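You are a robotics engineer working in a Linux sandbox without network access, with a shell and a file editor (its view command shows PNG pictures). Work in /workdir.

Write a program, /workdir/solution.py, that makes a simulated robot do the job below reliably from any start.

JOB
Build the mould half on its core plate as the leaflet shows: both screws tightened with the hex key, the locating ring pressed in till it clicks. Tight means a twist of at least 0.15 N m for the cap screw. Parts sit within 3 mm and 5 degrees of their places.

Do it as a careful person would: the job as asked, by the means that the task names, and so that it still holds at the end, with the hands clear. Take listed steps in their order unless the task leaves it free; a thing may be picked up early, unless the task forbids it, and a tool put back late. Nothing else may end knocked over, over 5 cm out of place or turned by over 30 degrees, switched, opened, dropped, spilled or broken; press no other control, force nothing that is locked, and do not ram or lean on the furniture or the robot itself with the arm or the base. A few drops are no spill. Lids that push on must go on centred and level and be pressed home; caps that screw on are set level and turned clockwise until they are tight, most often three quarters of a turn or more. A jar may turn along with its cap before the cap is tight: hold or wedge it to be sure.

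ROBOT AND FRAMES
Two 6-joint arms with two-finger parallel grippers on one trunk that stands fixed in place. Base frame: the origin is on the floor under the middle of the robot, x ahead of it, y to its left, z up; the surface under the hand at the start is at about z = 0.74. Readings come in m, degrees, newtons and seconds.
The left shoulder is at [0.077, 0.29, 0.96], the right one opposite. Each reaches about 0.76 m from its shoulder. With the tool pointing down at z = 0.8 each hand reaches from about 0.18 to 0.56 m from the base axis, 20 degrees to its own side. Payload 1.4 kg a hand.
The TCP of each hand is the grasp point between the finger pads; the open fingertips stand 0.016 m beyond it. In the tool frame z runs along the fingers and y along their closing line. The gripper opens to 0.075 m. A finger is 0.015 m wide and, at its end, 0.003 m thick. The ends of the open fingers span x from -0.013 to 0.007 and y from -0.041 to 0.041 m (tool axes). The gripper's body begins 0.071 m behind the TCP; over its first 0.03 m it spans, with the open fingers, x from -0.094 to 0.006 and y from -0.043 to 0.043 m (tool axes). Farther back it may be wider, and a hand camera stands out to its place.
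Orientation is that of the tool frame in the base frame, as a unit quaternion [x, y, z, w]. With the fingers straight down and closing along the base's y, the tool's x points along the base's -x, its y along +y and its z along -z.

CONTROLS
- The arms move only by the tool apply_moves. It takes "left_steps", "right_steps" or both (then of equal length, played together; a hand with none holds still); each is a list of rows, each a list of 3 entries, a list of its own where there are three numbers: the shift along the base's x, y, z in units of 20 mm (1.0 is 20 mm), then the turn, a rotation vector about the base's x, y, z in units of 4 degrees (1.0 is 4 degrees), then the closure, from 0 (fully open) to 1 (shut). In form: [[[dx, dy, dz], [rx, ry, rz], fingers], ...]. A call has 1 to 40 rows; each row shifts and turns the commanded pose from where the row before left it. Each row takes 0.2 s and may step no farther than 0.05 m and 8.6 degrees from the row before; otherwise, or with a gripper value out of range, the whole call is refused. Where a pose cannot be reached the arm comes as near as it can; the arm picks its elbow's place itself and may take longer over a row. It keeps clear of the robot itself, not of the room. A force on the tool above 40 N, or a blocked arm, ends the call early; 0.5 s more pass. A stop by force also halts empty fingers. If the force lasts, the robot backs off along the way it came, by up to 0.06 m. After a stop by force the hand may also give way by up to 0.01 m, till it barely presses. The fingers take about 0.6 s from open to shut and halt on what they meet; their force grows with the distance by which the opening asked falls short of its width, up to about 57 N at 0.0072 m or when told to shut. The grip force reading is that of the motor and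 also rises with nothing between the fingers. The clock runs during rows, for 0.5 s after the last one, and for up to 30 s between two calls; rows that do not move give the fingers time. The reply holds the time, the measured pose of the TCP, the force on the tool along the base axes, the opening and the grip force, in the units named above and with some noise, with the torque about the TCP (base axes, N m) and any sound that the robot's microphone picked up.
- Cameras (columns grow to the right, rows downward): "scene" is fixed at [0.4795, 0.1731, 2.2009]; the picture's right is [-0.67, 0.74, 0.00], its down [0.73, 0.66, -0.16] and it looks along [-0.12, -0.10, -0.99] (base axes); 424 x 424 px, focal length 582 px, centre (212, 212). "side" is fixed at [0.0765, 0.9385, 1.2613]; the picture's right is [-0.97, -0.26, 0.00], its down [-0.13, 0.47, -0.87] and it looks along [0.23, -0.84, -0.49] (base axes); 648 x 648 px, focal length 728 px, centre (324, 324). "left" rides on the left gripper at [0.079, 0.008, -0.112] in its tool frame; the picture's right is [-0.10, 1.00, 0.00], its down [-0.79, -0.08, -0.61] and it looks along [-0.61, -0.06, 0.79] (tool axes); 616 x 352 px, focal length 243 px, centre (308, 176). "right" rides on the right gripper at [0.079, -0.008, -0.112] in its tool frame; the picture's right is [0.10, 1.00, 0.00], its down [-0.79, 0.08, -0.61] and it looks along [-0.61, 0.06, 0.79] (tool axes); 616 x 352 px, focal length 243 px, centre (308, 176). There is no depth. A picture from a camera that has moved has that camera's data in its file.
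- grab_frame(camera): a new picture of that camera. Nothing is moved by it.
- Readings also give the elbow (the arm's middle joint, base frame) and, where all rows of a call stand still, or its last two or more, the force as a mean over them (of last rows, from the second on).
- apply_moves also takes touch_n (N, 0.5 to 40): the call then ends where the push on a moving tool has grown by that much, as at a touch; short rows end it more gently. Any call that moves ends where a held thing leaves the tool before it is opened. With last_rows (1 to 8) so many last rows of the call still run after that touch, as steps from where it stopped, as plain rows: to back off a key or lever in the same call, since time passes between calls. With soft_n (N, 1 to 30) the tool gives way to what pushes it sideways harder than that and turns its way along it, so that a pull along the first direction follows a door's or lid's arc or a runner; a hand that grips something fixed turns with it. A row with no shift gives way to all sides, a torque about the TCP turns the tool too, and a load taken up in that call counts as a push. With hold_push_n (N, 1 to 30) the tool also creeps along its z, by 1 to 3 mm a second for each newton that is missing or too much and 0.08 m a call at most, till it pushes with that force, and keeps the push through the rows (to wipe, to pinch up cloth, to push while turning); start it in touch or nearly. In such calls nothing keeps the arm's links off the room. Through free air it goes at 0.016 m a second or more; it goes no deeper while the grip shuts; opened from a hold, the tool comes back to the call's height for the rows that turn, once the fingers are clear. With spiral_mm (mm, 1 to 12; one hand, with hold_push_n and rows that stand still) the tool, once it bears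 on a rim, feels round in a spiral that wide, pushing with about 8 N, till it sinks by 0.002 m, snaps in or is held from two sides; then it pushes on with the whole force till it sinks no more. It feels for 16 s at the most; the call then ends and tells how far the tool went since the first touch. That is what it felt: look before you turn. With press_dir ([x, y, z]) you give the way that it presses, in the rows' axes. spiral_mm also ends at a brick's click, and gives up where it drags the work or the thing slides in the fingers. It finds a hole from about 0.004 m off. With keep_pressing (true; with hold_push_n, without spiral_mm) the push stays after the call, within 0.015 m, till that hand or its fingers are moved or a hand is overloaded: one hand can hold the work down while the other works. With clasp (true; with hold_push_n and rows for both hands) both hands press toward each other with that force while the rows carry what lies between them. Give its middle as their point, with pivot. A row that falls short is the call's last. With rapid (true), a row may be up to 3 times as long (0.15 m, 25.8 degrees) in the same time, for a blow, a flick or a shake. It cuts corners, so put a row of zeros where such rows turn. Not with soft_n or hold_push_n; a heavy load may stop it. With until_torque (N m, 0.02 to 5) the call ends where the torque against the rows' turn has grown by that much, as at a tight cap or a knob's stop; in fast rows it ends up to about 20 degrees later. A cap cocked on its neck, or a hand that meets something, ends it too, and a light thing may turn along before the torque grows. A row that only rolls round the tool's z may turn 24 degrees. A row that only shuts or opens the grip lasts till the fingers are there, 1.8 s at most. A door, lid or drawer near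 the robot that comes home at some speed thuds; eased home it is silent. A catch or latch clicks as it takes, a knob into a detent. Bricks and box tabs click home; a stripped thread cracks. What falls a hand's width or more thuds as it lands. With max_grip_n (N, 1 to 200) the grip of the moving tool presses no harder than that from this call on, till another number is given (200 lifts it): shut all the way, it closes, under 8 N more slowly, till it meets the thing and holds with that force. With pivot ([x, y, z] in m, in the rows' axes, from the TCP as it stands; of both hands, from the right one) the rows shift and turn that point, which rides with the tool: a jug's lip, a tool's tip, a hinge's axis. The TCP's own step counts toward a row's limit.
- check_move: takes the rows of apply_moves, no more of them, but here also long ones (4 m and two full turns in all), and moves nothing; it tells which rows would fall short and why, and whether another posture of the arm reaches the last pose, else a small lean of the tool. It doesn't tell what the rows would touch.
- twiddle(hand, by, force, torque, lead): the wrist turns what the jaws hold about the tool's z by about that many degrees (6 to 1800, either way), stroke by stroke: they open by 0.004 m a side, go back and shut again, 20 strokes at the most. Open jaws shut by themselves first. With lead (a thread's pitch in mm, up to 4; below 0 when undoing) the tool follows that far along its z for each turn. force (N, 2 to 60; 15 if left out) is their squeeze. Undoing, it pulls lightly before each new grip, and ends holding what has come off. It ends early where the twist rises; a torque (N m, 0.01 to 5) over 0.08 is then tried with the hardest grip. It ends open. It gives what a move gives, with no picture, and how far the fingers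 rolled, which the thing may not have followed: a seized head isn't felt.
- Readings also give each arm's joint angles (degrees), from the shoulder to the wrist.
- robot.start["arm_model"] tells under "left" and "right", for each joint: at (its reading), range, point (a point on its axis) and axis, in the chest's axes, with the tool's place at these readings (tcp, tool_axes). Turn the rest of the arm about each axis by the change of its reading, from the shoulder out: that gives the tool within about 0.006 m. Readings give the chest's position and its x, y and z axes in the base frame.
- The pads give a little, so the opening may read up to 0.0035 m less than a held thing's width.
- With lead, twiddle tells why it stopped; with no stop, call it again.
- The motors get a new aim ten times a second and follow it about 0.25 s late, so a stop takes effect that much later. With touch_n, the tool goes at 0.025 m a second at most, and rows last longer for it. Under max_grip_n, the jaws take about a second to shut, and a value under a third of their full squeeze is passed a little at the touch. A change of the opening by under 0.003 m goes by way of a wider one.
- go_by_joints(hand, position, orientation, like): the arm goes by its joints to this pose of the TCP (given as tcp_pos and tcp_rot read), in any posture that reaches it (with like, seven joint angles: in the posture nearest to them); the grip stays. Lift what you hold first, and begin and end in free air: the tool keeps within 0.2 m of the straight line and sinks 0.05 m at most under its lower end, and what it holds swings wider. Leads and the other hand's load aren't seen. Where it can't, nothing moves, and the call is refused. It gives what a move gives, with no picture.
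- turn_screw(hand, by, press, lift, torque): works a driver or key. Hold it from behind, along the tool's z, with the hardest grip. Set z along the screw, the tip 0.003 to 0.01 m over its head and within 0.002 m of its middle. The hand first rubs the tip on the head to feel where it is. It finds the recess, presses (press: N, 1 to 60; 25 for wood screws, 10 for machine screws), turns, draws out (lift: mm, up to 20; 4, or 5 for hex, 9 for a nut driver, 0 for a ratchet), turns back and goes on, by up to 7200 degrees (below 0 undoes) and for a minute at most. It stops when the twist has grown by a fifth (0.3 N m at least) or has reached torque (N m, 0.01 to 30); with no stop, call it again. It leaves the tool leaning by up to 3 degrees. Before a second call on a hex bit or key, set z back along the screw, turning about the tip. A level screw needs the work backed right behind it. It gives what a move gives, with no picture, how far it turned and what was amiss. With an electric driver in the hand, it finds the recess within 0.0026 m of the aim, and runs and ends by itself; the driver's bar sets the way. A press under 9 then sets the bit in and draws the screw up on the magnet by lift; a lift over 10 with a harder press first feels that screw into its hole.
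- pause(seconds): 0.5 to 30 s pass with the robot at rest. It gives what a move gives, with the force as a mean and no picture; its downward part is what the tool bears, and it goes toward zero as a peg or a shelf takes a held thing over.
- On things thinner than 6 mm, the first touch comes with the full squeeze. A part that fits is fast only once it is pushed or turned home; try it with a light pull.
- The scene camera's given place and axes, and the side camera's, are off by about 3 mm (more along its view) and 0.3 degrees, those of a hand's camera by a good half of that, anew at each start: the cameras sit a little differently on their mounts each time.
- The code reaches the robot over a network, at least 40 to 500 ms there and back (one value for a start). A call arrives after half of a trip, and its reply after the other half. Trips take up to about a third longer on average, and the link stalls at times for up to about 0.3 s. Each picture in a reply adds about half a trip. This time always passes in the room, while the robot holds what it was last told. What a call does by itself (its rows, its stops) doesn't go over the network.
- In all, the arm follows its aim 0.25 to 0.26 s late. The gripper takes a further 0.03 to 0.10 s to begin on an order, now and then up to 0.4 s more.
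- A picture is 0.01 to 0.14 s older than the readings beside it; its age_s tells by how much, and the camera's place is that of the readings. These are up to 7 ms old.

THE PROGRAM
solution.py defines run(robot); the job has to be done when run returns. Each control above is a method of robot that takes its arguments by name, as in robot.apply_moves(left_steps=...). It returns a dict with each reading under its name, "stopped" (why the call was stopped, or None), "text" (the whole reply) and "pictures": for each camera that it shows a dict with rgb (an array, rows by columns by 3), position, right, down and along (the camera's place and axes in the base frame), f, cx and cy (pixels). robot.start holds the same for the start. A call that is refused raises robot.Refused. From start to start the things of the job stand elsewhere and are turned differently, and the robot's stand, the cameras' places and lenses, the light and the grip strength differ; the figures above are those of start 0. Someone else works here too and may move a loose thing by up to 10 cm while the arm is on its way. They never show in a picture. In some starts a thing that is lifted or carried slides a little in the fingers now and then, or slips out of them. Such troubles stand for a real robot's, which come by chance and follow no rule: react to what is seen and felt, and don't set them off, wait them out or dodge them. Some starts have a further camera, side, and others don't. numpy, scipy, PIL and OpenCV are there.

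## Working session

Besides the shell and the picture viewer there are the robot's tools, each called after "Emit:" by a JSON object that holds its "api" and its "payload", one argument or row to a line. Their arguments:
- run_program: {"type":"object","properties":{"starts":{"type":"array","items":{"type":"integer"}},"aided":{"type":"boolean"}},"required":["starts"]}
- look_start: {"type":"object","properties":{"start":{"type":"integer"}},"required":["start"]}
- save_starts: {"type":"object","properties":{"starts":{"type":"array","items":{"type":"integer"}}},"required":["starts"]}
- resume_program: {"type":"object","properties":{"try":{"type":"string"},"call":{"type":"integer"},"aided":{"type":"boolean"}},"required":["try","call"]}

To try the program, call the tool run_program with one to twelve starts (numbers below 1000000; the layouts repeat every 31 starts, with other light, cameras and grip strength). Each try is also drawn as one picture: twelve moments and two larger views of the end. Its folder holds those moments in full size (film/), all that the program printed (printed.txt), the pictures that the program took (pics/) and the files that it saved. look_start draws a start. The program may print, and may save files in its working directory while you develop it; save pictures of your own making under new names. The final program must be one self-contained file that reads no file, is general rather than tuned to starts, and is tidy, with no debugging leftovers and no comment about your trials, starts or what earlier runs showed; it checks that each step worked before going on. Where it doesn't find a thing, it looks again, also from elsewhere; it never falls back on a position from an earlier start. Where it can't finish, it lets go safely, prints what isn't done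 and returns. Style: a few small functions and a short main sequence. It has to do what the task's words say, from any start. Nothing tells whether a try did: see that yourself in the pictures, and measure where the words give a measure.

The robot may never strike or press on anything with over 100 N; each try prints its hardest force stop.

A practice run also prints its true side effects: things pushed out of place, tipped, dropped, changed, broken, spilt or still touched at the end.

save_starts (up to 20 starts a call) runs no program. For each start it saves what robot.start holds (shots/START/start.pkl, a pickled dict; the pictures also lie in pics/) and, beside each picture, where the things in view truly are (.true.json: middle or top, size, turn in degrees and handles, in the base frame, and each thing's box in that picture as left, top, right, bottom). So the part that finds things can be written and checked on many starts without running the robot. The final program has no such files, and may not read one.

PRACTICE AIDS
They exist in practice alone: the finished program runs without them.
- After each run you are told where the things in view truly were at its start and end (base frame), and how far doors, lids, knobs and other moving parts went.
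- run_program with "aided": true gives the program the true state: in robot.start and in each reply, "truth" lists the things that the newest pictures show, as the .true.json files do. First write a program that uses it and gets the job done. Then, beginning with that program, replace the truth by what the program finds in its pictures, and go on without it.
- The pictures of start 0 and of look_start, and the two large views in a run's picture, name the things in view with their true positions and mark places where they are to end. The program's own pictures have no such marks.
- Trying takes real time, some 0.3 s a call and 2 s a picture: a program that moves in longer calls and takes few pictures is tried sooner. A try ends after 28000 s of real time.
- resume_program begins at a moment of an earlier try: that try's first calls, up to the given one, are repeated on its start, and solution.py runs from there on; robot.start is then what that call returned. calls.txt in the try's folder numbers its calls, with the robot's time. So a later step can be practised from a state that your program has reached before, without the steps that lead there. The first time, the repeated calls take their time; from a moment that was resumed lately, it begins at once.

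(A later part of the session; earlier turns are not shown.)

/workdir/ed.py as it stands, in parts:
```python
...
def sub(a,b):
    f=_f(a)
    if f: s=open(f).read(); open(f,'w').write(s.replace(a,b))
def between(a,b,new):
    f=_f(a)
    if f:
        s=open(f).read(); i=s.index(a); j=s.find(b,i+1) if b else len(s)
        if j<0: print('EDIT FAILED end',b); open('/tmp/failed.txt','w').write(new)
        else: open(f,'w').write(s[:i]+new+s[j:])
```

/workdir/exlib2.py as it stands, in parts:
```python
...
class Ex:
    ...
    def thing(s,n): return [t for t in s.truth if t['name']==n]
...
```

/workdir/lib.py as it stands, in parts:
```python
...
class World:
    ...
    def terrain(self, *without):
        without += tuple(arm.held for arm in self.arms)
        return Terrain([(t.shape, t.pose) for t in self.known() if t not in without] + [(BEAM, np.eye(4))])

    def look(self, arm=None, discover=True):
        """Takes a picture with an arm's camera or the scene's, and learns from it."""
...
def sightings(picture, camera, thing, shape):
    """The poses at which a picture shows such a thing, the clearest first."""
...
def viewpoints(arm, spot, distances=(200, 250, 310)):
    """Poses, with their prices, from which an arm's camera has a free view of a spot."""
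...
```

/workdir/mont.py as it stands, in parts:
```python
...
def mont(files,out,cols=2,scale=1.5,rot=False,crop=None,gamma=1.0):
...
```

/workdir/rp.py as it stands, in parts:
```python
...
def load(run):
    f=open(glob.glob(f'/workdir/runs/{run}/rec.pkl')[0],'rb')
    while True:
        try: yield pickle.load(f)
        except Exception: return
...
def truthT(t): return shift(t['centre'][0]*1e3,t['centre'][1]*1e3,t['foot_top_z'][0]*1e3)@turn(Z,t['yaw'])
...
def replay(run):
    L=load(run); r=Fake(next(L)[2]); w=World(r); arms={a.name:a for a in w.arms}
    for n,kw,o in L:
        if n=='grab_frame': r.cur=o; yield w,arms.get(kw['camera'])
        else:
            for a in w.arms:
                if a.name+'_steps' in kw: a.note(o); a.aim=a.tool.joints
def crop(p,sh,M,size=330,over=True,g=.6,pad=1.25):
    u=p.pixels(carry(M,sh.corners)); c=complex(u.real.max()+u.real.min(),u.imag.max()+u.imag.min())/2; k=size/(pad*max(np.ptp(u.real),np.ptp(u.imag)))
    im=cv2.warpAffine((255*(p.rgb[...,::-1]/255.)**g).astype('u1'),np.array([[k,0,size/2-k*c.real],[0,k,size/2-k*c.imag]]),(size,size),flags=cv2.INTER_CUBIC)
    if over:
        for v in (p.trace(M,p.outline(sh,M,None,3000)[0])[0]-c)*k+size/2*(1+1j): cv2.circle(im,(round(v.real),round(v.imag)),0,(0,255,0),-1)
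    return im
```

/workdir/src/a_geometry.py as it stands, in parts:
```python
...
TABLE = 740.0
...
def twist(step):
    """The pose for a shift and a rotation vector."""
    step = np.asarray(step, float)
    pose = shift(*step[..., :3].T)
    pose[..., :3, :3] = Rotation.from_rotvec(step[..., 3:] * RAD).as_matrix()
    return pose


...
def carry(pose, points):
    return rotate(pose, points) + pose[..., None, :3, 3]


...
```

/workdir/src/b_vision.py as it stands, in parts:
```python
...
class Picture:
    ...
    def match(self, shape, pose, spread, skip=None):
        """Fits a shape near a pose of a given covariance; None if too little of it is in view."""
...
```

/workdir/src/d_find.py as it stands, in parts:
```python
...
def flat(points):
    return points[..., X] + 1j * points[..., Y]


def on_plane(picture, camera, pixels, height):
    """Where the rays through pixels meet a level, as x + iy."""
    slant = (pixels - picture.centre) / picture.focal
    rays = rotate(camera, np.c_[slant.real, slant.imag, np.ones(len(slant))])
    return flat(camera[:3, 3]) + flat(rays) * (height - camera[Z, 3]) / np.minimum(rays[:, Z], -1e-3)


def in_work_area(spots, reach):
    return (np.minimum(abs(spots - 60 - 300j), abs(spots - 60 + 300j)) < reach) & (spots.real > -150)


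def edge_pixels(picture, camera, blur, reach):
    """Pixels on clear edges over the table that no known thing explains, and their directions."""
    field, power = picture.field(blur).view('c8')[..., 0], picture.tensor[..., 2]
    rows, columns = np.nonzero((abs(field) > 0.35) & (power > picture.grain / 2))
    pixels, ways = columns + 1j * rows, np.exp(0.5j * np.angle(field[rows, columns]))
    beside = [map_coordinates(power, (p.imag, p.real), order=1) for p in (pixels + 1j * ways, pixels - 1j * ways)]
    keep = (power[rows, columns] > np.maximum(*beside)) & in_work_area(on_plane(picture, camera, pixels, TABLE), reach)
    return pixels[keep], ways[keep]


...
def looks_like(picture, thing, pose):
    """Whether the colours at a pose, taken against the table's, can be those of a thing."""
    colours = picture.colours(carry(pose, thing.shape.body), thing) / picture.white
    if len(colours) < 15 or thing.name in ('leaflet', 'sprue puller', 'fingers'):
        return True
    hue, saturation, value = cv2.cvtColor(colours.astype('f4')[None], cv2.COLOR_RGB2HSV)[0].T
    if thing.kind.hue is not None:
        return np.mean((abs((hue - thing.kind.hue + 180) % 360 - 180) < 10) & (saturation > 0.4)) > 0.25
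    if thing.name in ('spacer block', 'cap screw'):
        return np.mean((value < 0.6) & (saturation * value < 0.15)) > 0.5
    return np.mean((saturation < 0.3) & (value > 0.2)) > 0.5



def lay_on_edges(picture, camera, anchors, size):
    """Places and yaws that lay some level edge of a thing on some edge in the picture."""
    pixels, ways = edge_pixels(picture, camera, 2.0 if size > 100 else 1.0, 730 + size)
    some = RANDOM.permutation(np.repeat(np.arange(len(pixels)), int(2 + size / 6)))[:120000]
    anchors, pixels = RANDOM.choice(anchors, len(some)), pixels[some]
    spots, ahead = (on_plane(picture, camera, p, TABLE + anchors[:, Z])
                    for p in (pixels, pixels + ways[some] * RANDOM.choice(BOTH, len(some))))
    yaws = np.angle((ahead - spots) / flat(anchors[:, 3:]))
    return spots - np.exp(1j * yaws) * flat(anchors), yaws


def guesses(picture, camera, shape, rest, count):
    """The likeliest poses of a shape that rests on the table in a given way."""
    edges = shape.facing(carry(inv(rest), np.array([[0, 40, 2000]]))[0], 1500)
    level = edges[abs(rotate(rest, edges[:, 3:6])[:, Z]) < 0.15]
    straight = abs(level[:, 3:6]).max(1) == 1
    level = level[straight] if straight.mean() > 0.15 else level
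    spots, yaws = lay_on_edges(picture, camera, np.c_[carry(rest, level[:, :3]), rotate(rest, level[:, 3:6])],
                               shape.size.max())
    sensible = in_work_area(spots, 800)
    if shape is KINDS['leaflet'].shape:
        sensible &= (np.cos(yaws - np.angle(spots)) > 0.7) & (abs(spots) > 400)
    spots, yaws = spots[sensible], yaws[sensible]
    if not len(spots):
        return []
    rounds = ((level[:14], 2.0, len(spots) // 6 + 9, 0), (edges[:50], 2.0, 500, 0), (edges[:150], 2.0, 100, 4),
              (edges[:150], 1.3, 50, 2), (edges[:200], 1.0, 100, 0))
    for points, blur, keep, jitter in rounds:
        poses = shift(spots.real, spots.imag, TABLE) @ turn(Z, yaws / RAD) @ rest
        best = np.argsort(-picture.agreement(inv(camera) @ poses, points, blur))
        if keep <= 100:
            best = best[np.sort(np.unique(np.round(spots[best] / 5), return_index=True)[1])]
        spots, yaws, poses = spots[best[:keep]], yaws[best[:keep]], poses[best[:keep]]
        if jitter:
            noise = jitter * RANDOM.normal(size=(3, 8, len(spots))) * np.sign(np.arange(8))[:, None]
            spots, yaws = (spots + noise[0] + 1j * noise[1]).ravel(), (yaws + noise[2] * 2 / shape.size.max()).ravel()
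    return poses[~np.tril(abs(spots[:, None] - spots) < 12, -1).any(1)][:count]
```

```bash
cd /workdir && cat src/e_terrain.py src/f_arm.py src/g_world.py
```

```text
# ---------------------------------------------------------------- keeping clear

BEAM = Shape([box(245, 864, 800, 856, 44)] + [rod(55, 856, 1000, 60, 300 * side) for side in BOTH])
LINK_SHAPES = {1: Shape([box(75, 100, -40, 305)]), 2: Shape([box(80, 85, -40, 285, -55)]),
               3: Shape([box(100, 85, -35, 110)]), 5: Shape([rod(32, -35, 70)])}


def camera_shape(side):
    cube = carry(shift(79.1, 8 * side, -112.4) @ turn(Y, -37.7), box(24, 26, -25, 0)[0])
    return Shape([(cube, []), box(110, 20, -138, -122, 30, 5 * side)])


def skin(shape, pitch):
    """Points spread over the faces of a shape."""
    points = []
    for corners in shape.solids:
        for a, b, c in corners[ConvexHull(corners).simplices]:
            count = int(max(norm(b - a), norm(c - a)) / pitch * 1.5) + 1
            i, j = np.triu_indices(count + 1)
            points.append(a + np.outer(i / count, b - a) + np.outer(1 - j / count, c - a))
    points = np.vstack([shape.corners] + points)
    return points[np.unique(np.round(points / pitch), axis=0, return_index=True)[1]]


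@functools.lru_cache(maxsize=None)
def hand_points(opening, side):
    """Points on the hand, its wrist and its camera, in tool axes."""
    gripper = gripper_shape(opening)
    fine, coarse = skin(gripper, 4), skin(gripper, 10)
    wrist = Shape([rod(33, -135, -100, -44.3), rod(52, -215, -135, -44.3)])
    return np.vstack([gripper.corners, fine[fine[:, Z] > -5], coarse[(coarse[:, Z] <= -5) & (coarse[:, Z] > -100)],
                      skin(camera_shape(side), 14), skin(wrist, 28)]).astype('f4')


class Terrain:
    """Height maps of all that stands around, grown by several margins."""
    MARGINS, PRICES = (1, 3, 7, 16), (1000, 6, 2, 0.5)
    CORNER, SIZE = np.array([-300, -1000]), (2000, 1300)

    def __init__(self, items):
        self.maps = np.full((len(self.MARGINS), *self.SIZE), TABLE, 'i2')
        solids = [carry(pose, corners) for shape, pose in items for corners in shape.solids]
        for corners in sorted(solids, key=lambda c: c[:, Z].max()):
            hull = cv2.convexHull(np.round(corners[:, :2] - self.CORNER).astype('i4'))
            for heights, margin in zip(self.maps, self.MARGINS):
                cv2.fillConvexPoly(heights, hull, int(corners[:, Z].max()))
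                cv2.polylines(heights, [hull], True, int(corners[:, Z].max()), 2 * margin - 1)

    def cost(self, poses, points):
        """The price of nearness for each tool pose; the fingertips need no margin below them."""
        world = carry(poses.astype('f4'), points.astype('f4'))
        columns = np.clip((world[..., X] + 0.5 - self.CORNER[X]).astype('i4'), 0, self.SIZE[1] - 1)
        cells = columns + self.SIZE[1] * np.clip((world[..., Y] + 0.5 - self.CORNER[Y]).astype('i4'), 0, self.SIZE[0] - 1)
        share = np.clip((norm(points[:, ::2] - (0, 12), axis=1) - 15) / 50, 0, 1).astype('f4')
        total, near = np.zeros(len(poses)), np.arange(len(poses))
        for heights, margin, price in list(zip(self.maps, self.MARGINS, self.PRICES))[::-1]:
            near = near[(heights.take(cells[near]) + (margin + 3) * share - 2 > world[near, :, Z]).any(1)]
            total[near] += price
        return total


def strain(joints):
    """The price of being near the joints' limits."""
    room = np.minimum(joints - JOINT_LOW, JOINT_HIGH - joints) - (0, 0, 20, 2, 2, 2)
    return np.where(room < 0, 1000, 4 * np.exp(-abs(room) / 6)).sum(-1)


def glide(corners, pace):
    """Joint angles row by row through given ones, easing in and out; pace is the longest step."""
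    fine = np.vstack([np.linspace(a, b, 20) for a, b in zip(corners, corners[1:])])
    poses = links(fine)[-1]
    steps = gap(poses[:-1], poses[1:])
    clock = np.r_[0, np.cumsum(np.maximum(norm(steps[:, :3], axis=1) / pace, norm(steps[:, 3:], axis=1) / 7.5))]
    speed = np.minimum(1, 0.4 * np.arange(1, int(clock[-1] + 2.6) + 1))
    times = np.cumsum(np.minimum(speed, speed[::-1]))
    return np.transpose([np.interp(times / times[-1] * clock[-1], clock, column) for column in fine.T])


# ---------------------------------------------------------------- moving an arm

class Arm:
    """One arm. Poses are true poses of the tool; joint angles are as the motors read them."""
    STIFFNESS = np.array([80, 80, 80, 40, 10, 10]) * RAD

    def __init__(self, world, name, side):
        self.world, self.name, self.side = world, name, side
        self.tool = Tool(world.belief, side)
        self.mount = shift(79.1, 8 * side, -112.4) @ turn(Z, 90 + 5.6 * side) @ turn(X, -37.73)
        self.camera = Frame(world.belief, (2, 2, 2.5, 0.2, 0.2, 0.2), self.mount, self.tool)
        self.parking = solve(turn(Z, 75 * side) @ shift(270, 0, 50) @ turn(Y, 170))
        self.fingers = Thing(world.belief, 'fingers', Kind(gripper_shape(OPENING)))
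        self.fingers.put(self.tool, twist((0.25, 0, -2.33, 0, -0.25, 0)), np.full(6, 0.02))
        self.held, self.closure = None, 0.0
        self.note(world.robot.start)
        self.aim = self.tool.joints

    def note(self, reply):
        pose = shift(*np.multiply(reply[self.name + '_tcp_pos'], 1000))
        pose[:3, :3] = Rotation.from_quat(reply[self.name + '_tcp_rot']).as_matrix()
        self.tool.read(solve(inv(self.tool.shoulder) @ pose))
        self.opening, self.reply = 1000 * reply[self.name + '_gripper_width'], reply

    def bodies(self):
        """The shapes of the arm with their poses."""
        poses = self.tool.links()
        return [(gripper_shape(round(self.opening)), poses[-1])] + [(s, poses[i]) for i, s in LINK_SHAPES.items()]

    def follow(self, path, **options):
        """Runs through joint angles, a row for each."""
        for first in range(0, len(path), 40):
            joints = np.vstack([self.aim, path[first:first + 40]])
            poses = links(joints)[-1]
            shifts = np.diff(poses[:, :3, 3], axis=0) / 20
            turns = Rotation.from_matrix((poses[1:] @ inv(poses[:-1]))[:, :3, :3]).as_rotvec() / RAD / 4
            rows = [[a, b, self.closure] for a, b in zip(shifts.tolist(), turns.tolist())]
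            self.note(self.world.robot.apply_moves(**{self.name + '_steps': rows}, **options))
            self.aim = self.tool.joints if self.reply['stopped'] else joints[-1]
            if self.reply['stopped']:
                raise Trouble(f"the {self.name} arm was stopped: {self.reply['stopped']}")

    def settle(self, path, swing=0.7):
        """Follows a path in free air and rocks the joints at its end, so that friction leaves them on their aim."""
        rocking = np.outer(swing * np.array([1, -0.85, 0.7, -0.55, 0.4, -0.25, 0, 0]), (1, 1, -1, 1.5, 1.5, 1.5))
        self.follow(np.vstack([path, path[-1] + rocking]))
        miss = self.tool.joints - self.aim
        self.aim = self.aim + miss * np.clip(abs(miss) / 0.5, 0.3, 1)

    def grip(self, opening, **options):
        self.closure = float(np.clip(1 - opening / OPENING, 0, 1))
        self.follow([self.aim] * 3, **options)

    def price(self, poses, terrain, opening=OPENING):
        """How bad each pose is for this arm; 1000 or more where it cannot be taken."""
        total = strain(solve(inv(self.tool.base.pose) @ poses) - self.tool.offset.value)
        fine = total < 1000
        total[fine] += terrain.cost(poses[fine], hand_points(round(opening), self.side))
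        return total

    def route(self, goal):
        """A clear path to given joint angles."""
        terrain, points = self.world.terrain(), hand_points(round(OPENING * (1 - self.closure)), self.side)
        if self.held:
            load = carry(self.held.local, self.held.shape.edges[:150, :3])
            points = np.vstack([hand_points(round(self.opening), self.side), load])
        ends, options = links(np.array([self.aim, goal]))[-1], []
        for rise, shrink in ((0, 1), (30, 1), (60, 1), (100, 1), (140, 1), (60, 0.85), (120, 0.85), (170, 0.7), (200, 1)):
            vias = shift(z=rise) @ ends
            vias[:, :2, 3] *= shrink
            vias = np.clip(solve(vias), JOINT_LOW + (3, 3, 20, 3, 3, 3), JOINT_HIGH - 3)
            corners = [self.aim, *vias, goal] if rise else [self.aim, goal]
            poses = shift(z=-6) @ self.tool.base.pose @ links(glide(corners, 10) + self.tool.offset.value)[-1]
            options.append((terrain.cost(poses, points).sum() + 0.01 * rise, corners))
            if options[-1][0] < 3:
                break
        price, corners = min(options, key=lambda option: option[0])
        if price >= 4000:
            raise Trouble(f'the {self.name} arm finds no clear way')
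        return glide(corners, 30 if self.held else 42)

    def travel(self, pose, settle=False):
        """Goes to a pose through free air, with the other arm out of the way."""
        for other in self.world.arms:
            if other is not self:
                other.park()
        path = self.route(self.tool.joints_for(pose))
        if settle:
            self.settle(path)
        else:
            self.follow(np.vstack([path, path[-1]]))

    def park(self):
        if abs(self.aim - self.parking).max() > 3:
            self.follow(self.route(self.parking))


# ---------------------------------------------------------------- the world as seen

ON_TABLE = (5, 5, 0.1, 0.05, 0.05, 4)
IN_HOLE = (0.3, 0.3, 0.3, 0.8, 0.8, 3)


class World:
    """The arms and the things, kept up to date from pictures."""

    def __init__(self, robot):
        self.robot, self.belief = robot, Belief()
        self.arms = [Arm(self, 'left', 1), Arm(self, 'right', -1)]
        self.overhead = Frame(self.belief, (3, 3, 5, 0.3, 0.3, 0.3), Picture(robot.start['pictures']['scene']).told)
        self.things = [Thing(self.belief, name, kind) for name, kind in KINDS.items() for _ in kind.seats or [None]]
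        self.leaflet, self.core, self.rack = self.things[:3]
        for name, places in RACK_PLACES.items():
            for thing, place in zip(self.named(name), places):
                thing.put(self.rack, place, IN_HOLE)
                thing.lost = False

    def named(self, name):
        return [thing for thing in self.things if thing.name == name]

    def known(self):
        return [thing for thing in self.things if thing.known]

    def missing(self):
        return [thing for thing in self.things if thing.lost]

    def terrain(self, *without):
        without += tuple(arm.held for arm in self.arms)
        return Terrain([(t.shape, t.pose) for t in self.known() if t not in without] + [(BEAM, np.eye(4))])

    def look(self, arm=None, discover=True):
        """Takes a picture with an arm's camera or the scene's, and learns from it."""
        name, camera = (arm.name, arm.camera) if arm else ('scene', self.overhead)
        picture = Picture(self.robot.grab_frame(camera=name)['pictures'][name])
        if arm:
            arm.tool.read(solve(inv(arm.tool.shoulder) @ picture.told @ inv(arm.mount)))
            if arm.opening > OPENING - 0.7:
                self.track(picture, camera, arm.fingers)
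        self.note_blockers(picture, camera)
        picture.white, pose = table_colour(picture, camera.pose), camera.pose
        scale = {t: picture.focal / norm((t.pose - pose)[:3, 3]) for t in self.known() if t is not self.leaflet}
        for thing in sorted(scale, key=lambda t: -scale[t] * len(t.shape.edges)):
            thing.seen = self.track(picture, camera, thing) if scale[thing] > 0.55 or not arm else None
            if thing.seen is False and not thing.parent and arm:
                thing.lost = discover
            if norm(gap(pose, camera.pose)) > 3:
                pose = camera.pose
                self.note_blockers(picture, camera)
        if discover and self.missing():
            self.discover(picture, camera)
        return picture

    def note_blockers(self, picture, camera):
        picture.blockers, back = [], inv(camera.pose)
        for arm in self.arms:
            own = camera is arm.camera
            for shape, pose in arm.bodies()[:1] if own else arm.bodies():
                picture.block(arm, shape, back @ pose, 1.2 if own else 15)
        picture.block(self, BEAM, back, 8)
        for thing in self.known():
            picture.block(thing, thing.shape, back @ thing.pose, 8 if thing is self.leaflet else -0.6)

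    def track(self, picture, camera, thing):
        """Fits a thing where it is expected: True if it is there, False if not, None if that can't be told."""
        pose, jacobian = inv(camera.pose) @ thing.pose, thing.relative_to(camera)
        ray = np.r_[inv(pose)[:3, 3], 0, 0, 0]
        blur = np.outer(ray, ray) * (0.25 * norm(ray) / picture.focal / thing.shape.size.max()) ** 2
        spread = jacobian @ self.belief.cov @ jacobian.T + blur + np.diag([norm(ray) / 2000] * 3 + [0.05] * 3) ** 2
        match = thing.match = picture.match(thing.shape, pose, spread, thing)
        if not match:
            return None
        if match.support < 0.33 or match.surprise > 50 or not looks_like(picture, thing, pose @ twist(match.step)):
            return False if match.share > 0.55 else None
        self.belief.correct(jacobian, spread, match.step, match.gain)
        return True if match.share > 0.25 else None

    def discover(self, picture, camera):
        """Looks for the things that are missing."""
        self.note_blockers(picture, camera)
        for _, shape, back, _, _ in picture.blockers:
            picture.cover(shape, inv(back))
        for name in dict.fromkeys(thing.name for thing in self.missing()):
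            spare = [thing for thing in self.named(name) if thing.lost]
            load = [(thing.shape, thing.local) for thing in self.things if thing.parent is spare[0]]
            shape = joined([(spare[0].shape, np.eye(4))] + load) if load else spare[0].shape
            for thing, pose in zip(spare, sightings(picture, camera.pose, spare[0], shape)):
                if thing is self.core and pose[:3, X] @ thing.pose[:3, X] < 0:
                    pose = pose @ turn(Z, 180)
                thing.put(None, pose, ON_TABLE)
                thing.lost = False
                thing.seen = thing is self.leaflet or self.track(picture, camera, thing)
                self.note_blockers(picture, camera)
                picture.cover(shape, inv(camera.pose) @ thing.pose)


def sightings(picture, camera, thing, shape):
    """The poses at which a picture shows such a thing, the clearest first."""
    found = []
    for pose in guesses(picture, camera, shape, np.eye(4), 10):
        match = picture.match(shape, inv(camera) @ pose, np.diag([4, 4, 1, 0.4, 0.4, 2]) ** 2)
        if match and match.share > 0.55 and match.support * match.share ** 0.3 > (0.42 if thing.name == 'leaflet' else 0.52):
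            pose = pose @ twist(match.step * (1, 1, 0, 0, 0, 1))
            if looks_like(picture, thing, inv(camera) @ pose):
                found.append((match.support * match.share ** 0.3, pose))
    poses = [pose for _, pose in sorted(found, key=lambda item: -item[0])]
    return [a for i, a in enumerate(poses) if all(norm((a - b)[:3, 3]) > 0.9 * shape.size[Y] for b in poses[:i])]


def viewpoints(arm, spot, distances=(200, 250, 310)):
    """Poses, with their prices, from which an arm's camera has a free view of a spot."""
    heading = np.angle(complex(*(spot - arm.tool.shoulder[:3, 3])[:2])) / RAD
    yaw, tilt, bearing, distance = (a.ravel() for a in np.meshgrid(range(-90, 91, 30), (0, 15, 30, 45), (12, 22), distances))
    ahead = shift(distance * np.sin(bearing * RAD) - 79, 0, 112 - distance * np.cos(bearing * RAD))
    poses = shift(*spot) @ turn(Z, heading + yaw) @ turn(Y, 180 - tilt) @ ahead
    prices = arm.price(shift(z=-25) @ poses, arm.world.terrain()) + strain(arm.tool.joints_for(poses))
    good = (prices < 5) & (poses[:, Z, 3] > TABLE + 140)
    return poses[good], prices[good]


def calibrate(arm, spot, count=6):
    """Looks at a spot from poses as different as can be, which shows the arm's errors."""
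    poses, prices = viewpoints(arm, spot, (200, 250, 310, 380))
    if not len(poses):
        return
    joints = arm.tool.joints_for(poses)
    novelty = 1e4 - abs(joints[:, 5]) - 10 * prices - 0.2 * abs(poses[:, Z, 3] - TABLE - 180)
    for turn_number in range(min(count, len(poses))):
        best = novelty.argmax()
        arm.travel(poses[best], settle=not turn_number)
        arm.world.look(arm, discover=turn_number > 0)
        novelty = np.minimum(novelty, norm((joints - joints[best]) * (1, 1, 1, 1, 1, 0.5), axis=1))


def survey(arm, rings=((400, 12), (260, 0))):
    """Sweeps an arm's camera over its side of the table."""
    for way, (radius, tilt) in zip(itertools.cycle(BOTH), rings):
        for swing in (-40, -5, 30, 65)[::way]:
            pose = arm.tool.shoulder @ turn(Z, swing * arm.side) @ shift(radius, 0, -15) @ turn(Y, 180 - tilt)
            if arm.world.missing() and arm.price(pose[None], arm.world.terrain())[0] < 2.4:
                arm.travel(pose)
                arm.world.look(arm, discover=True)
```

```bash
cd /workdir && cat build.py ed.py dev.py x_survey.py rp.py t9.py mont.py
```

```text
import sys,glob
src=''.join(open(f).read() for f in sorted(glob.glob('/workdir/src/[a-y]_*.py'))).rstrip()+'\n'
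open('/workdir/lib.py','w').write(src)
if len(sys.argv)>1:
    open('/workdir/solution.py','w').write(src+''.join('\n\n'+open(f).read() for f in sys.argv[1:] if f!='final'))
import glob
def _f(a):
    fs=[f for f in glob.glob('/workdir/src/*.py')+['/workdir/dev.py'] if a in open(f).read()]
    if len(fs)==1 and open(fs[0]).read().count(a)==1: return fs[0]
    print('EDIT FAILED',fs,a[:90])
def sub(a,b):
    f=_f(a)
    if f: s=open(f).read(); open(f,'w').write(s.replace(a,b))
def between(a,b,new):
    f=_f(a)
    if f:
        s=open(f).read(); i=s.index(a); j=s.find(b,i+1) if b else len(s)
        if j<0: print('EDIT FAILED end',b); open('/tmp/failed.txt','w').write(new)
        else: open(f,'w').write(s[:i]+new+s[j:])
import pickle, sys, time, traceback, os
np.set_printoptions(precision=2, suppress=True, linewidth=200)
cv2.setNumThreads(1)
class Rec:
    """dev: records all calls"""
    def __init__(s, robot):
        s.r = robot; s.start = robot.start; s.Refused = robot.Refused; s.f = open('rec.pkl', 'wb'); s.n = 0; s.truth = robot.start.get('truth')
        pickle.dump(('start', {}, robot.start), s.f)
    def __getattr__(s, name):
        def call(**kw):
            out = getattr(s.r, name)(**kw); s.n += 1
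            pickle.dump((name, kw, out), s.f); s.f.flush()
            if out.get('truth'): s.truth = out['truth']
            if os.path.exists('/workdir/STOP') or os.path.exists('STOP'): raise KeyboardInterrupt
            return out
        return call
def devrun(main):
    def run(robot):
        keep = sys.stdout; sys.stdout = open('out.txt', 'w', buffering=1); t = time.time(); r = Rec(robot)
        try: main(r)
        except BaseException: traceback.print_exc(file=sys.stdout)
        print('END calls', r.n, 'real %.0f cpu %.0f' % (time.time() - t, time.process_time()))
        sys.stdout = keep
    return run
@devrun
def run(robot):
    w=World(robot)
    for a in w.arms: a.park()
    w.look(discover=True)
    print([t.kind for t in w.known()][:3])
    for a in w.arms:
        calibrate(a,w.core.pose[:3,3]+(0,0,20))
        print(a.tool.offset.value,w.core.match and w.core.match[2:])
        survey(a)
import os; os.environ['OPENBLAS_NUM_THREADS']='1'
import lib; from lib import *; import pickle,json,time,sys,glob
from mont import mont
np.set_printoptions(precision=2,suppress=True,linewidth=190,legacy='1.25'); cv2.setNumThreads(1)
def load(run):
    f=open(glob.glob(f'/workdir/runs/{run}/rec.pkl')[0],'rb')
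    while True:
        try: yield pickle.load(f)
        except Exception: return
def draw(pic,items,k=2,g=.7,n=3000):
    im=cv2.resize((255*(pic.rgb[...,::-1]/255.)**g).astype('u1'),None,fx=k,fy=k,interpolation=cv2.INTER_CUBIC)
    for o,sh,M in items:
        E,_=pic.outline(sh,M,o,n)
        for u in (pic.trace(M,E)[0]+.5+.5j)*k: im[int(u.imag),int(u.real)]=(0,255,0)
    return im
def drawall(w,pic,cam,k=2): return draw(pic,[(t,t.shape,inv(cam.pose)@t.pose) for t in w.known()],k)
def truthT(t): return shift(t['centre'][0]*1e3,t['centre'][1]*1e3,t['foot_top_z'][0]*1e3)@turn(Z,t['yaw'])
class Fake:
    def __init__(s,start): s.start=s.cur=start
    def grab_frame(s,camera): return s.cur
def replay(run):
    L=load(run); r=Fake(next(L)[2]); w=World(r); arms={a.name:a for a in w.arms}
    for n,kw,o in L:
        if n=='grab_frame': r.cur=o; yield w,arms.get(kw['camera'])
        else:
            for a in w.arms:
                if a.name+'_steps' in kw: a.note(o); a.aim=a.tool.joints
def crop(p,sh,M,size=330,over=True,g=.6,pad=1.25):
    u=p.pixels(carry(M,sh.corners)); c=complex(u.real.max()+u.real.min(),u.imag.max()+u.imag.min())/2; k=size/(pad*max(np.ptp(u.real),np.ptp(u.imag)))
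    im=cv2.warpAffine((255*(p.rgb[...,::-1]/255.)**g).astype('u1'),np.array([[k,0,size/2-k*c.real],[0,k,size/2-k*c.imag]]),(size,size),flags=cv2.INTER_CUBIC)
    if over:
        for v in (p.trace(M,p.outline(sh,M,None,3000)[0])[0]-c)*k+size/2*(1+1j): cv2.circle(im,(round(v.real),round(v.imag)),0,(0,255,0),-1)
    return im
from rp import *
D=[]; ims=[]
def rep(w):
    bad=[t['name'] for t in w.robot.start['truth'] if not any(x.name==t['name'] and norm((x.pose-truthT(t))[:3,3])<25 for x in w.known())]
    return 'miss %s bad %s'%([t.name[:9] for t in w.missing()],bad)
for r in sorted(glob.glob('runs/007*')):
  last=None
  for i,(w,a) in enumerate(replay(r[5:])):
    p=w.look(a,discover=i not in (1,15)); s=rep(w)
    if s!=last: print(r[-2:],i,s); last=s
    t=w.named('locating ring')[0]
    if a and t.seen and t.match.share>.9: D.append((r,t.name,w.robot.cur['pictures'][a.name],inv(a.camera.pose)@t.pose,a.side))
  w.robot=None; pickle.dump(w,open(f'/tmp/w{r[-2:]}.pkl','wb'))
pickle.dump(D,open('views2.pkl','wb'))
mont([crop(Picture(d[2]),KINDS[d[1]].shape,d[3],260) for d in sorted(D,key=lambda d:norm(d[3][:3,3]))[:12:2]],'v/a.png',6,1)
import sys,cv2,numpy as np
def mont(files,out,cols=2,scale=1.5,rot=False,crop=None,gamma=1.0):
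    ims=[]
    for f in files:
        im=cv2.imread(f) if isinstance(f,str) else f
        if crop: im=im[crop[1]:crop[3],crop[0]:crop[2]]
        if rot: im=im[::-1,::-1]
        if gamma!=1: im=(255*(im/255.)**gamma).astype('u1')
        im=cv2.resize(im,None,fx=scale,fy=scale,interpolation=cv2.INTER_CUBIC)
        if isinstance(f,str): cv2.putText(im,f.split('/')[-1][:-4],(3,14),0,.5,(0,255,255),1)
        ims.append(im)
    H=max(i.shape[0] for i in ims); W=max(i.shape[1] for i in ims)
    ims=[np.pad(i,((0,H-i.shape[0]),(0,W-i.shape[1]),(0,0))) for i in ims]
    while len(ims)%cols: ims.append(ims[0]*0)
    cv2.imwrite(out,np.vstack([np.hstack(ims[i:i+cols]) for i in range(0,len(ims),cols)]))
```

```bash
cd /workdir && mkdir -p bak && cat >> build.py <<'EOF'
import time; open('/workdir/bak/%s.py'%time.strftime('%d%H%M%S'),'w').write(src)
EOF
python build.py; time python t9.py
```

```text
34 0 miss ['spacer bl'] bad []
34 5 miss [] bad []
34 7 miss ['core inse'] bad ['core insert']
34 17 miss [] bad []
34 24 miss ['spacer bl'] bad []
37 0 miss ['locating ', 'core inse', 'core inse', 'core inse'] bad ['core insert', 'core insert', 'core insert']
37 5 miss ['core inse', 'core inse', 'core inse'] bad ['core insert', 'core insert', 'core insert']
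37 6 miss ['core inse', 'core inse'] bad ['core insert', 'core insert']
37 7 miss ['core inse'] bad ['core insert']
37 8 miss [] bad ['core insert']
41 0 miss ['core inse', 'core inse'] bad ['core insert', 'core insert']
41 2 miss ['core inse'] bad ['core insert']
41 4 miss [] bad []
41 7 miss ['core inse', 'core inse'] bad ['core insert', 'core insert']
41 14 miss ['core inse'] bad ['core insert']
41 23 miss [] bad ['core insert']
47 0 miss ['leaflet', 'core plat', 'clamp pla', 'ejector p', 'spacer bl', 'spacer bl'] bad ['core plate', 'ejector plate', 'clamp plate', 'spacer block']
49 0 miss [] bad []
49 7 miss ['core inse'] bad ['core insert']
49 8 miss [] bad ['core insert']
51 0 miss ['clamp pla', 'pin retai', 'spacer bl', 'locating ', 'core inse', 'return sp', 'return sp'] bad ['support plate', 'pin retainer', 'clamp plate', 'core insert', 'return spring']
51 2 miss ['pin retai', 'spacer bl', 'core inse', 'core inse', 'return sp', 'return sp'] bad ['support plate', 'pin retainer', 'core insert', 'core insert', 'return spring']
51 3 miss ['pin retai', 'spacer bl', 'core inse', 'core inse', 'return sp'] bad ['support plate', 'pin retainer', 'core insert', 'core insert']
51 4 miss ['pin retai', 'core inse', 'return sp'] bad ['support plate', 'pin retainer', 'core insert']
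51 5 miss ['pin retai', 'return sp'] bad ['support plate', 'pin retainer']
51 6 miss ['pin retai', 'core inse', 'return sp'] bad ['support plate', 'pin retainer', 'core insert']
51 11 miss ['pin retai', 'core inse'] bad ['support plate', 'pin retainer', 'core insert']
51 12 miss ['core inse'] bad ['support plate', 'core insert']
51 17 miss [] bad ['support plate']
52 0 miss ['spacer bl', 'spacer bl', 'core inse', 'core inse', 'core inse'] bad ['core insert', 'core insert', 'core insert', 'spacer block']
52 4 miss ['spacer bl', 'core inse', 'core inse', 'core inse'] bad ['core insert', 'core insert', 'core insert', 'spacer block']
52 5 miss ['spacer bl'] bad ['spacer block']
52 6 miss [] bad ['spacer block']
52 24 miss ['spacer bl'] bad ['spacer block']
52 28 miss [] bad ['spacer block']
54 0 miss ['core inse', 'core inse', 'core inse', 'core inse'] bad ['core insert', 'core insert', 'core insert', 'core insert']
54 5 miss ['core inse', 'core inse'] bad ['core insert', 'core insert']
54 6 miss ['pin retai', 'core inse', 'core inse'] bad ['pin retainer', 'core insert', 'core insert']
54 7 miss ['core inse', 'core inse', 'core inse'] bad ['core insert', 'core insert', 'core insert']
54 26 miss [] bad []
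57 0 miss [] bad []
60 0 miss ['spacer bl'] bad ['support plate', 'spacer block']
60 2 miss [] bad ['support plate']
60 3 miss ['core inse'] bad ['support plate', 'core insert']
60 4 miss [] bad ['support plate']
60 5 miss [] bad ['support plate', 'spacer block']
60 18 miss ['support p'] bad ['support plate', 'spacer block']
60 21 miss [] bad ['spacer block']
60 24 miss ['spacer bl'] bad ['spacer block']
60 28 miss [] bad ['spacer block']
real	0m42.352s
user	0m41.587s
sys	0m0.585s
```

```bash
cd /workdir && cat > t13.py <<'EOF'
from rp import *
ims=[]
for r in sorted(glob.glob('runs/007*')):
  for i,(w,a) in enumerate(replay(r[5:])):
    was={t:t.known for t in w.things}
    p=w.look(a,discover=i not in (1,15)); cam=a.camera if a else w.overhead
    for t in w.things:
        if t.parent or t.name in('leaflet','rack','locating ring'): continue
        d=min([norm((t.pose-truthT(x))[:3,3]) for x in w.robot.start['truth'] if x['name']==t.name] or [999])
        if (was[t] and not t.known) or (t.known and not was[t] and d>25 and t.name not in ('return spring',)):
            M=inv(cam.pose)@t.pose
            im=crop(p,t.shape,M,200,pad=2); cv2.putText(im,'%s %d %s %s %d'%(r[-2:],i,t.name[:6],'NEW' if t.known else 'LOST',d),(2,12),0,.4,(0,255,255),1)
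            if t.match: cv2.putText(im,'%.2f %.2f %.0f'%t.match[2:],(2,192),0,.4,(0,255,255),1)
            ims.append(im)
mont(ims[:48],'v/a.png',8,1); print(len(ims))
EOF
python t13.py
```

```text
26
```

View /workdir/v/a.png

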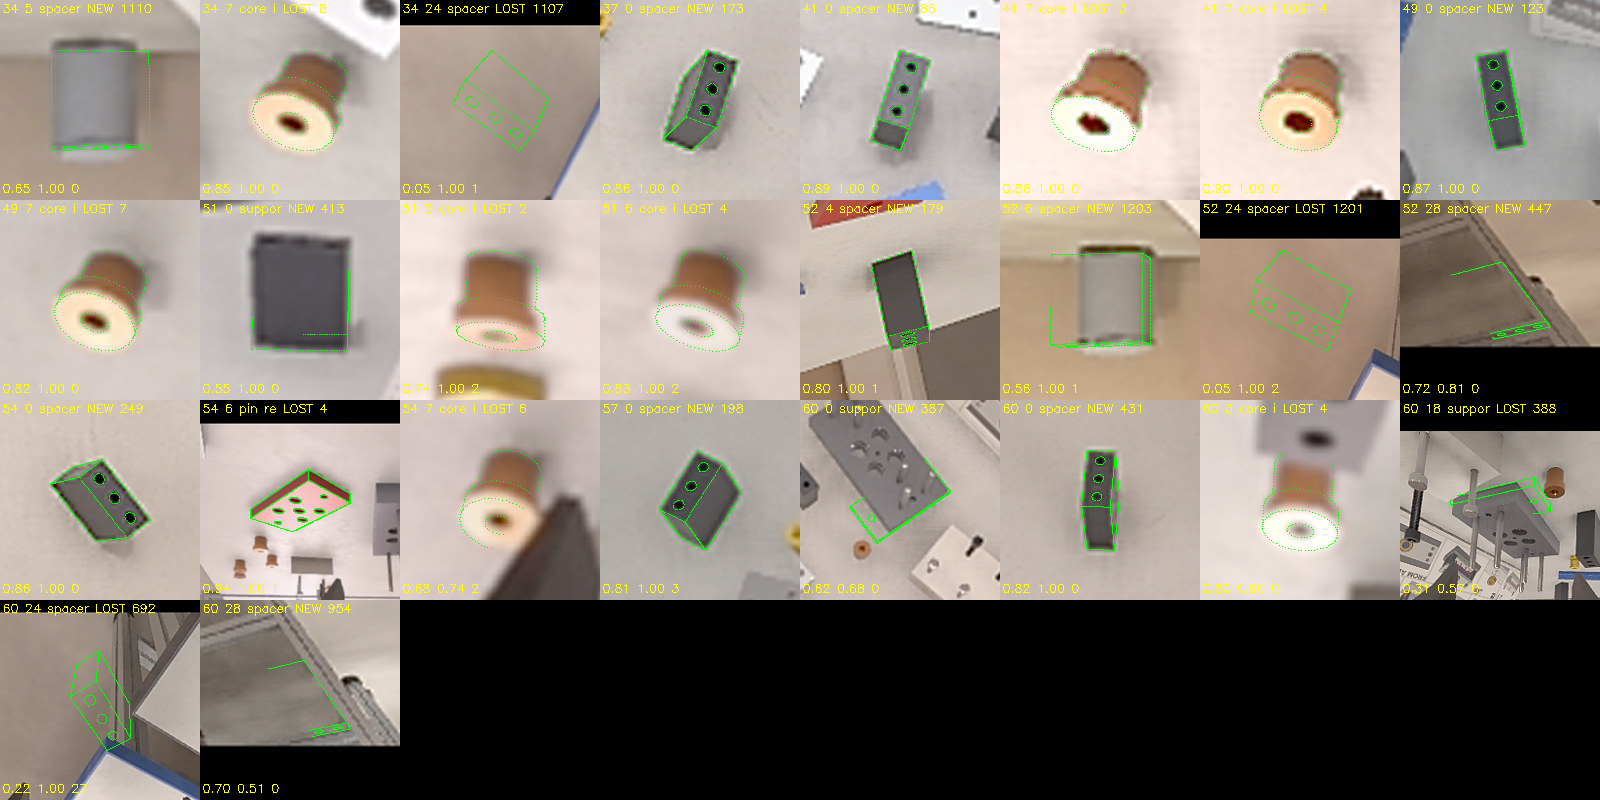

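```bash
cd /workdir && cat > /tmp/e.py <<'EOF'
from ed import *
sub("""        if match.support < 0.33 or match.surprise > 50 or not looks_like(picture, thing, pose @ twist(match.step)):
""","""        if match.surprise > 50 or match.support < (0.33 if looks_like(picture, thing, pose @ twist(match.step)) else 0.55):
""")
sub("""    if thing.kind.hue is not None:
        return np.mean((abs((hue - thing.kind.hue + 180) % 360 - 180) < 10) & (saturation > 0.4)) > 0.25
""","""    if thing.kind.hue is not None:
        tinted = (abs((hue - thing.kind.hue + 180) % 360 - 180) < 10) & (saturation > 0.4)
        return tinted.sum() > max(10, 0.25 * np.sum(tinted | (value < 1)))
""")
between("def sightings(","def viewpoints(",'''def sightings(picture, camera, thing, shape, terrain):
    """The poses at which a picture shows such a thing on free table, the clearest first."""
    found = []
    for pose in guesses(picture, camera, shape, np.eye(4), 10):
        match = picture.match(shape, inv(camera) @ pose, np.diag([4, 4, 1, 0.4, 0.4, 2]) ** 2)
        score = match.support * match.share ** 0.3 if match and match.share > 0.55 else 0
        if score > (0.42 if thing.name == 'leaflet' else 0.56):
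            pose = pose @ twist(match.step * (1, 1, 0, 0, 0, 1))
            if looks_like(picture, thing, inv(camera) @ pose) and np.mean(terrain.height(carry(pose, shape.body)) > TABLE) < 0.3:
                found.append((score, pose))
    poses = [pose for _, pose in sorted(found, key=lambda item: -item[0])]
    return [a for i, a in enumerate(poses) if all(norm((a - b)[:3, 3]) > 0.9 * shape.size[Y] for b in poses[:i])]


''')
sub("sightings(picture, camera.pose, spare[0], shape)","sightings(picture, camera.pose, spare[0], shape, self.terrain())")
sub("""        world = carry(poses.astype('f4'), points.astype('f4'))
        columns = np.clip((world[..., X] + 0.5 - self.CORNER[X]).astype('i4'), 0, self.SIZE[1] - 1)
        cells = columns + self.SIZE[1] * np.clip((world[..., Y] + 0.5 - self.CORNER[Y]).astype('i4'), 0, self.SIZE[0] - 1)
""","""        world = carry(poses.astype('f4'), points.astype('f4'))
        cells = self.cells(world)
""")
sub("""    def cost(self, poses, points):
""","""    def cells(self, points):
        columns = np.clip((points[..., X] + 0.5 - self.CORNER[X]).astype('i4'), 0, self.SIZE[1] - 1)
        return columns + self.SIZE[1] * np.clip((points[..., Y] + 0.5 - self.CORNER[Y]).astype('i4'), 0, self.SIZE[0] - 1)

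    def height(self, points):
        return self.maps[0].take(self.cells(points))

    def cost(self, poses, points):
""")
sub("""    keep = (power[rows, columns] > np.maximum(*beside)) & in_work_area(on_plane(picture, camera, pixels, TABLE), reach)
""","""    spots = on_plane(picture, camera, pixels, TABLE)
    keep = (power[rows, columns] > np.maximum(*beside)) & in_work_area(spots, reach)
    keep &= abs(spots - flat(camera[:3, 3])) < 2 * (camera[Z, 3] - TABLE)
""")
sub("""    sensible = in_work_area(spots, 800)
""","""    sensible = in_work_area(spots, 800) & (abs(spots - flat(camera[:3, 3])) < 1.3 * (camera[Z, 3] - TABLE))
""")
EOF
PYTHONPATH=. python /tmp/e.py; python build.py; python - <<'EOF'
import json,glob,numpy as np
P=[]
for f in glob.glob('/workdir/shots/*/pics/*scene.true.json'):
    d=json.load(open(f)); d=d if isinstance(d,list) else d.get('things') or d.get('truth')
    P+=[(t['name'],t['centre'][0],t['centre'][1]) for t in d if 'centre' in t and t['name']!='leaflet']
A=np.array([p[1:] for p in P]); print(len(A),A.min(0),A.max(0),np.sort(A[:,0])[:8],np.sort(np.hypot(*A.T))[[0,1,2,-3,-2,-1]],np.sort(np.degrees(np.arctan2(A[:,1],A[:,0])))[[0,1,2,-3,-2,-1]]); print(set(p[0] for p in P))
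EOF
python t9.py
```

```text
496 [-0.06  -0.679] [0.779 0.557] [-0.06   0.057  0.143  0.152  0.184  0.187  0.215  0.215] [0.22463526 0.23145842 0.2328798  0.82711849 0.82830912 0.8520358 ] [-96.38711703 -84.86261423 -74.7361777   57.98377558  58.82068474
  59.22246961]
{'core insert', 'ejector plate', 'sprue puller', 'clamp plate', 'core plate', 'support plate', 'ejector pin', 'spacer block', 'return spring', 'pin retainer'}
34 0 miss ['spacer bl'] bad []
34 11 miss [] bad []
37 0 miss ['locating ', 'core inse'] bad ['core insert', 'core insert']
37 7 miss ['locating '] bad ['core insert']
37 9 miss ['locating ', 'core inse'] bad ['core insert']
37 16 miss ['core inse'] bad ['core insert']
37 26 miss ['return sp'] bad []
41 0 miss ['core inse'] bad ['core insert']
41 4 miss [] bad []
47 0 miss ['leaflet', 'core plat', 'clamp pla', 'ejector p', 'spacer bl', 'spacer bl'] bad ['core plate', 'ejector plate', 'clamp plate', 'spacer block']
49 0 miss [] bad []
51 0 miss ['leaflet', 'core plat', 'clamp pla', 'pin retai', 'ejector p', 'spacer bl', 'spacer bl', 'locating ', 'core inse', 'core inse', 'return sp', 'return sp'] bad ['core plate', 'support plate', 'pin retainer', 'ejector plate', 'clamp plate', 'core insert', 'core insert', 'return spring', 'spacer block']
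51 5 miss ['leaflet', 'clamp pla', 'pin retai', 'ejector p', 'spacer bl', 'spacer bl', 'core inse', 'return sp', 'return sp'] bad ['support plate', 'pin retainer', 'ejector plate', 'clamp plate', 'core insert', 'return spring', 'spacer block']
51 7 miss ['leaflet', 'clamp pla', 'pin retai', 'spacer bl', 'spacer bl', 'core inse', 'return sp'] bad ['support plate', 'pin retainer', 'clamp plate', 'core insert', 'spacer block']
51 9 miss ['leaflet', 'clamp pla', 'pin retai', 'core inse', 'return sp'] bad ['support plate', 'pin retainer', 'clamp plate', 'core insert']
51 11 miss ['leaflet', 'clamp pla', 'pin retai', 'core inse'] bad ['support plate', 'pin retainer', 'clamp plate', 'core insert']
51 12 miss ['leaflet', 'clamp pla', 'core inse'] bad ['support plate', 'clamp plate', 'core insert']
52 0 miss ['spacer bl', 'spacer bl'] bad ['core insert', 'spacer block']
52 5 miss ['spacer bl', 'spacer bl', 'return sp'] bad ['core insert', 'spacer block']
52 8 miss ['spacer bl', 'return sp'] bad ['core insert', 'spacer block']
52 11 miss ['return sp'] bad ['core insert']
52 12 miss ['core inse'] bad ['core insert']
52 27 miss [] bad []
54 0 miss ['core inse', 'return sp'] bad ['core insert', 'core insert', 'return spring']
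54 4 miss ['core inse', 'core inse', 'return sp'] bad ['core insert', 'core insert', 'return spring']
54 5 miss ['core inse', 'return sp'] bad ['core insert', 'return spring']
54 8 miss ['core inse'] bad ['core insert']
54 26 miss [] bad []
57 0 miss ['return sp'] bad []
60 0 miss ['support p', 'spacer bl'] bad ['support plate', 'spacer block']
60 2 miss ['support p'] bad ['support plate']
60 12 miss [] bad []
```

```bash
cd /workdir && cat > /tmp/e.py <<'EOF'
from ed import *
sub("""    spots = on_plane(picture, camera, pixels, TABLE)
    keep = (power[rows, columns] > np.maximum(*beside)) & in_work_area(spots, reach)
    keep &= abs(spots - flat(camera[:3, 3])) < 2 * (camera[Z, 3] - TABLE)
""","""    spots = on_plane(picture, camera, pixels, TABLE)
    keep = (power[rows, columns] > np.maximum(*beside)) & worth_searching(spots, camera, margin)
""")
sub("def edge_pixels(picture, camera, blur, reach):","def edge_pixels(picture, camera, blur, margin):")
sub("1.0, 730 + size)","1.0, size)")
sub("""    sensible = in_work_area(spots, 800) & (abs(spots - flat(camera[:3, 3])) < 1.3 * (camera[Z, 3] - TABLE))
""","""    sensible = worth_searching(spots, camera, shape.size.max() / 5)
""")
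between("def in_work_area(","def edge_pixels",'''def worth_searching(spots, camera, margin):
    """Which spots on the table lie within the arms' reach and are not seen at a grazing angle."""
    reach = np.minimum(abs(spots - 60 - 300j), abs(spots - 60 + 300j))
    steep = abs(spots - flat(camera[:3, 3])) < 1.3 * (camera[Z, 3] - TABLE) + margin
    return (reach < 750 + margin) & (spots.real > -150) & (steep | (camera[Z, 3] > TABLE + 550))


''')
EOF
PYTHONPATH=. python /tmp/e.py; python build.py; sed -i "s/if t.parent or t.name in('leaflet','rack','locating ring'): continue/if t.parent or t.name in('leaflet','rack'): continue/; s/d>25 and t.name not in ('return spring',)/d>25 and t.name not in ('spacer block',)/" t13.py; python t13.py
```

```text
30
```

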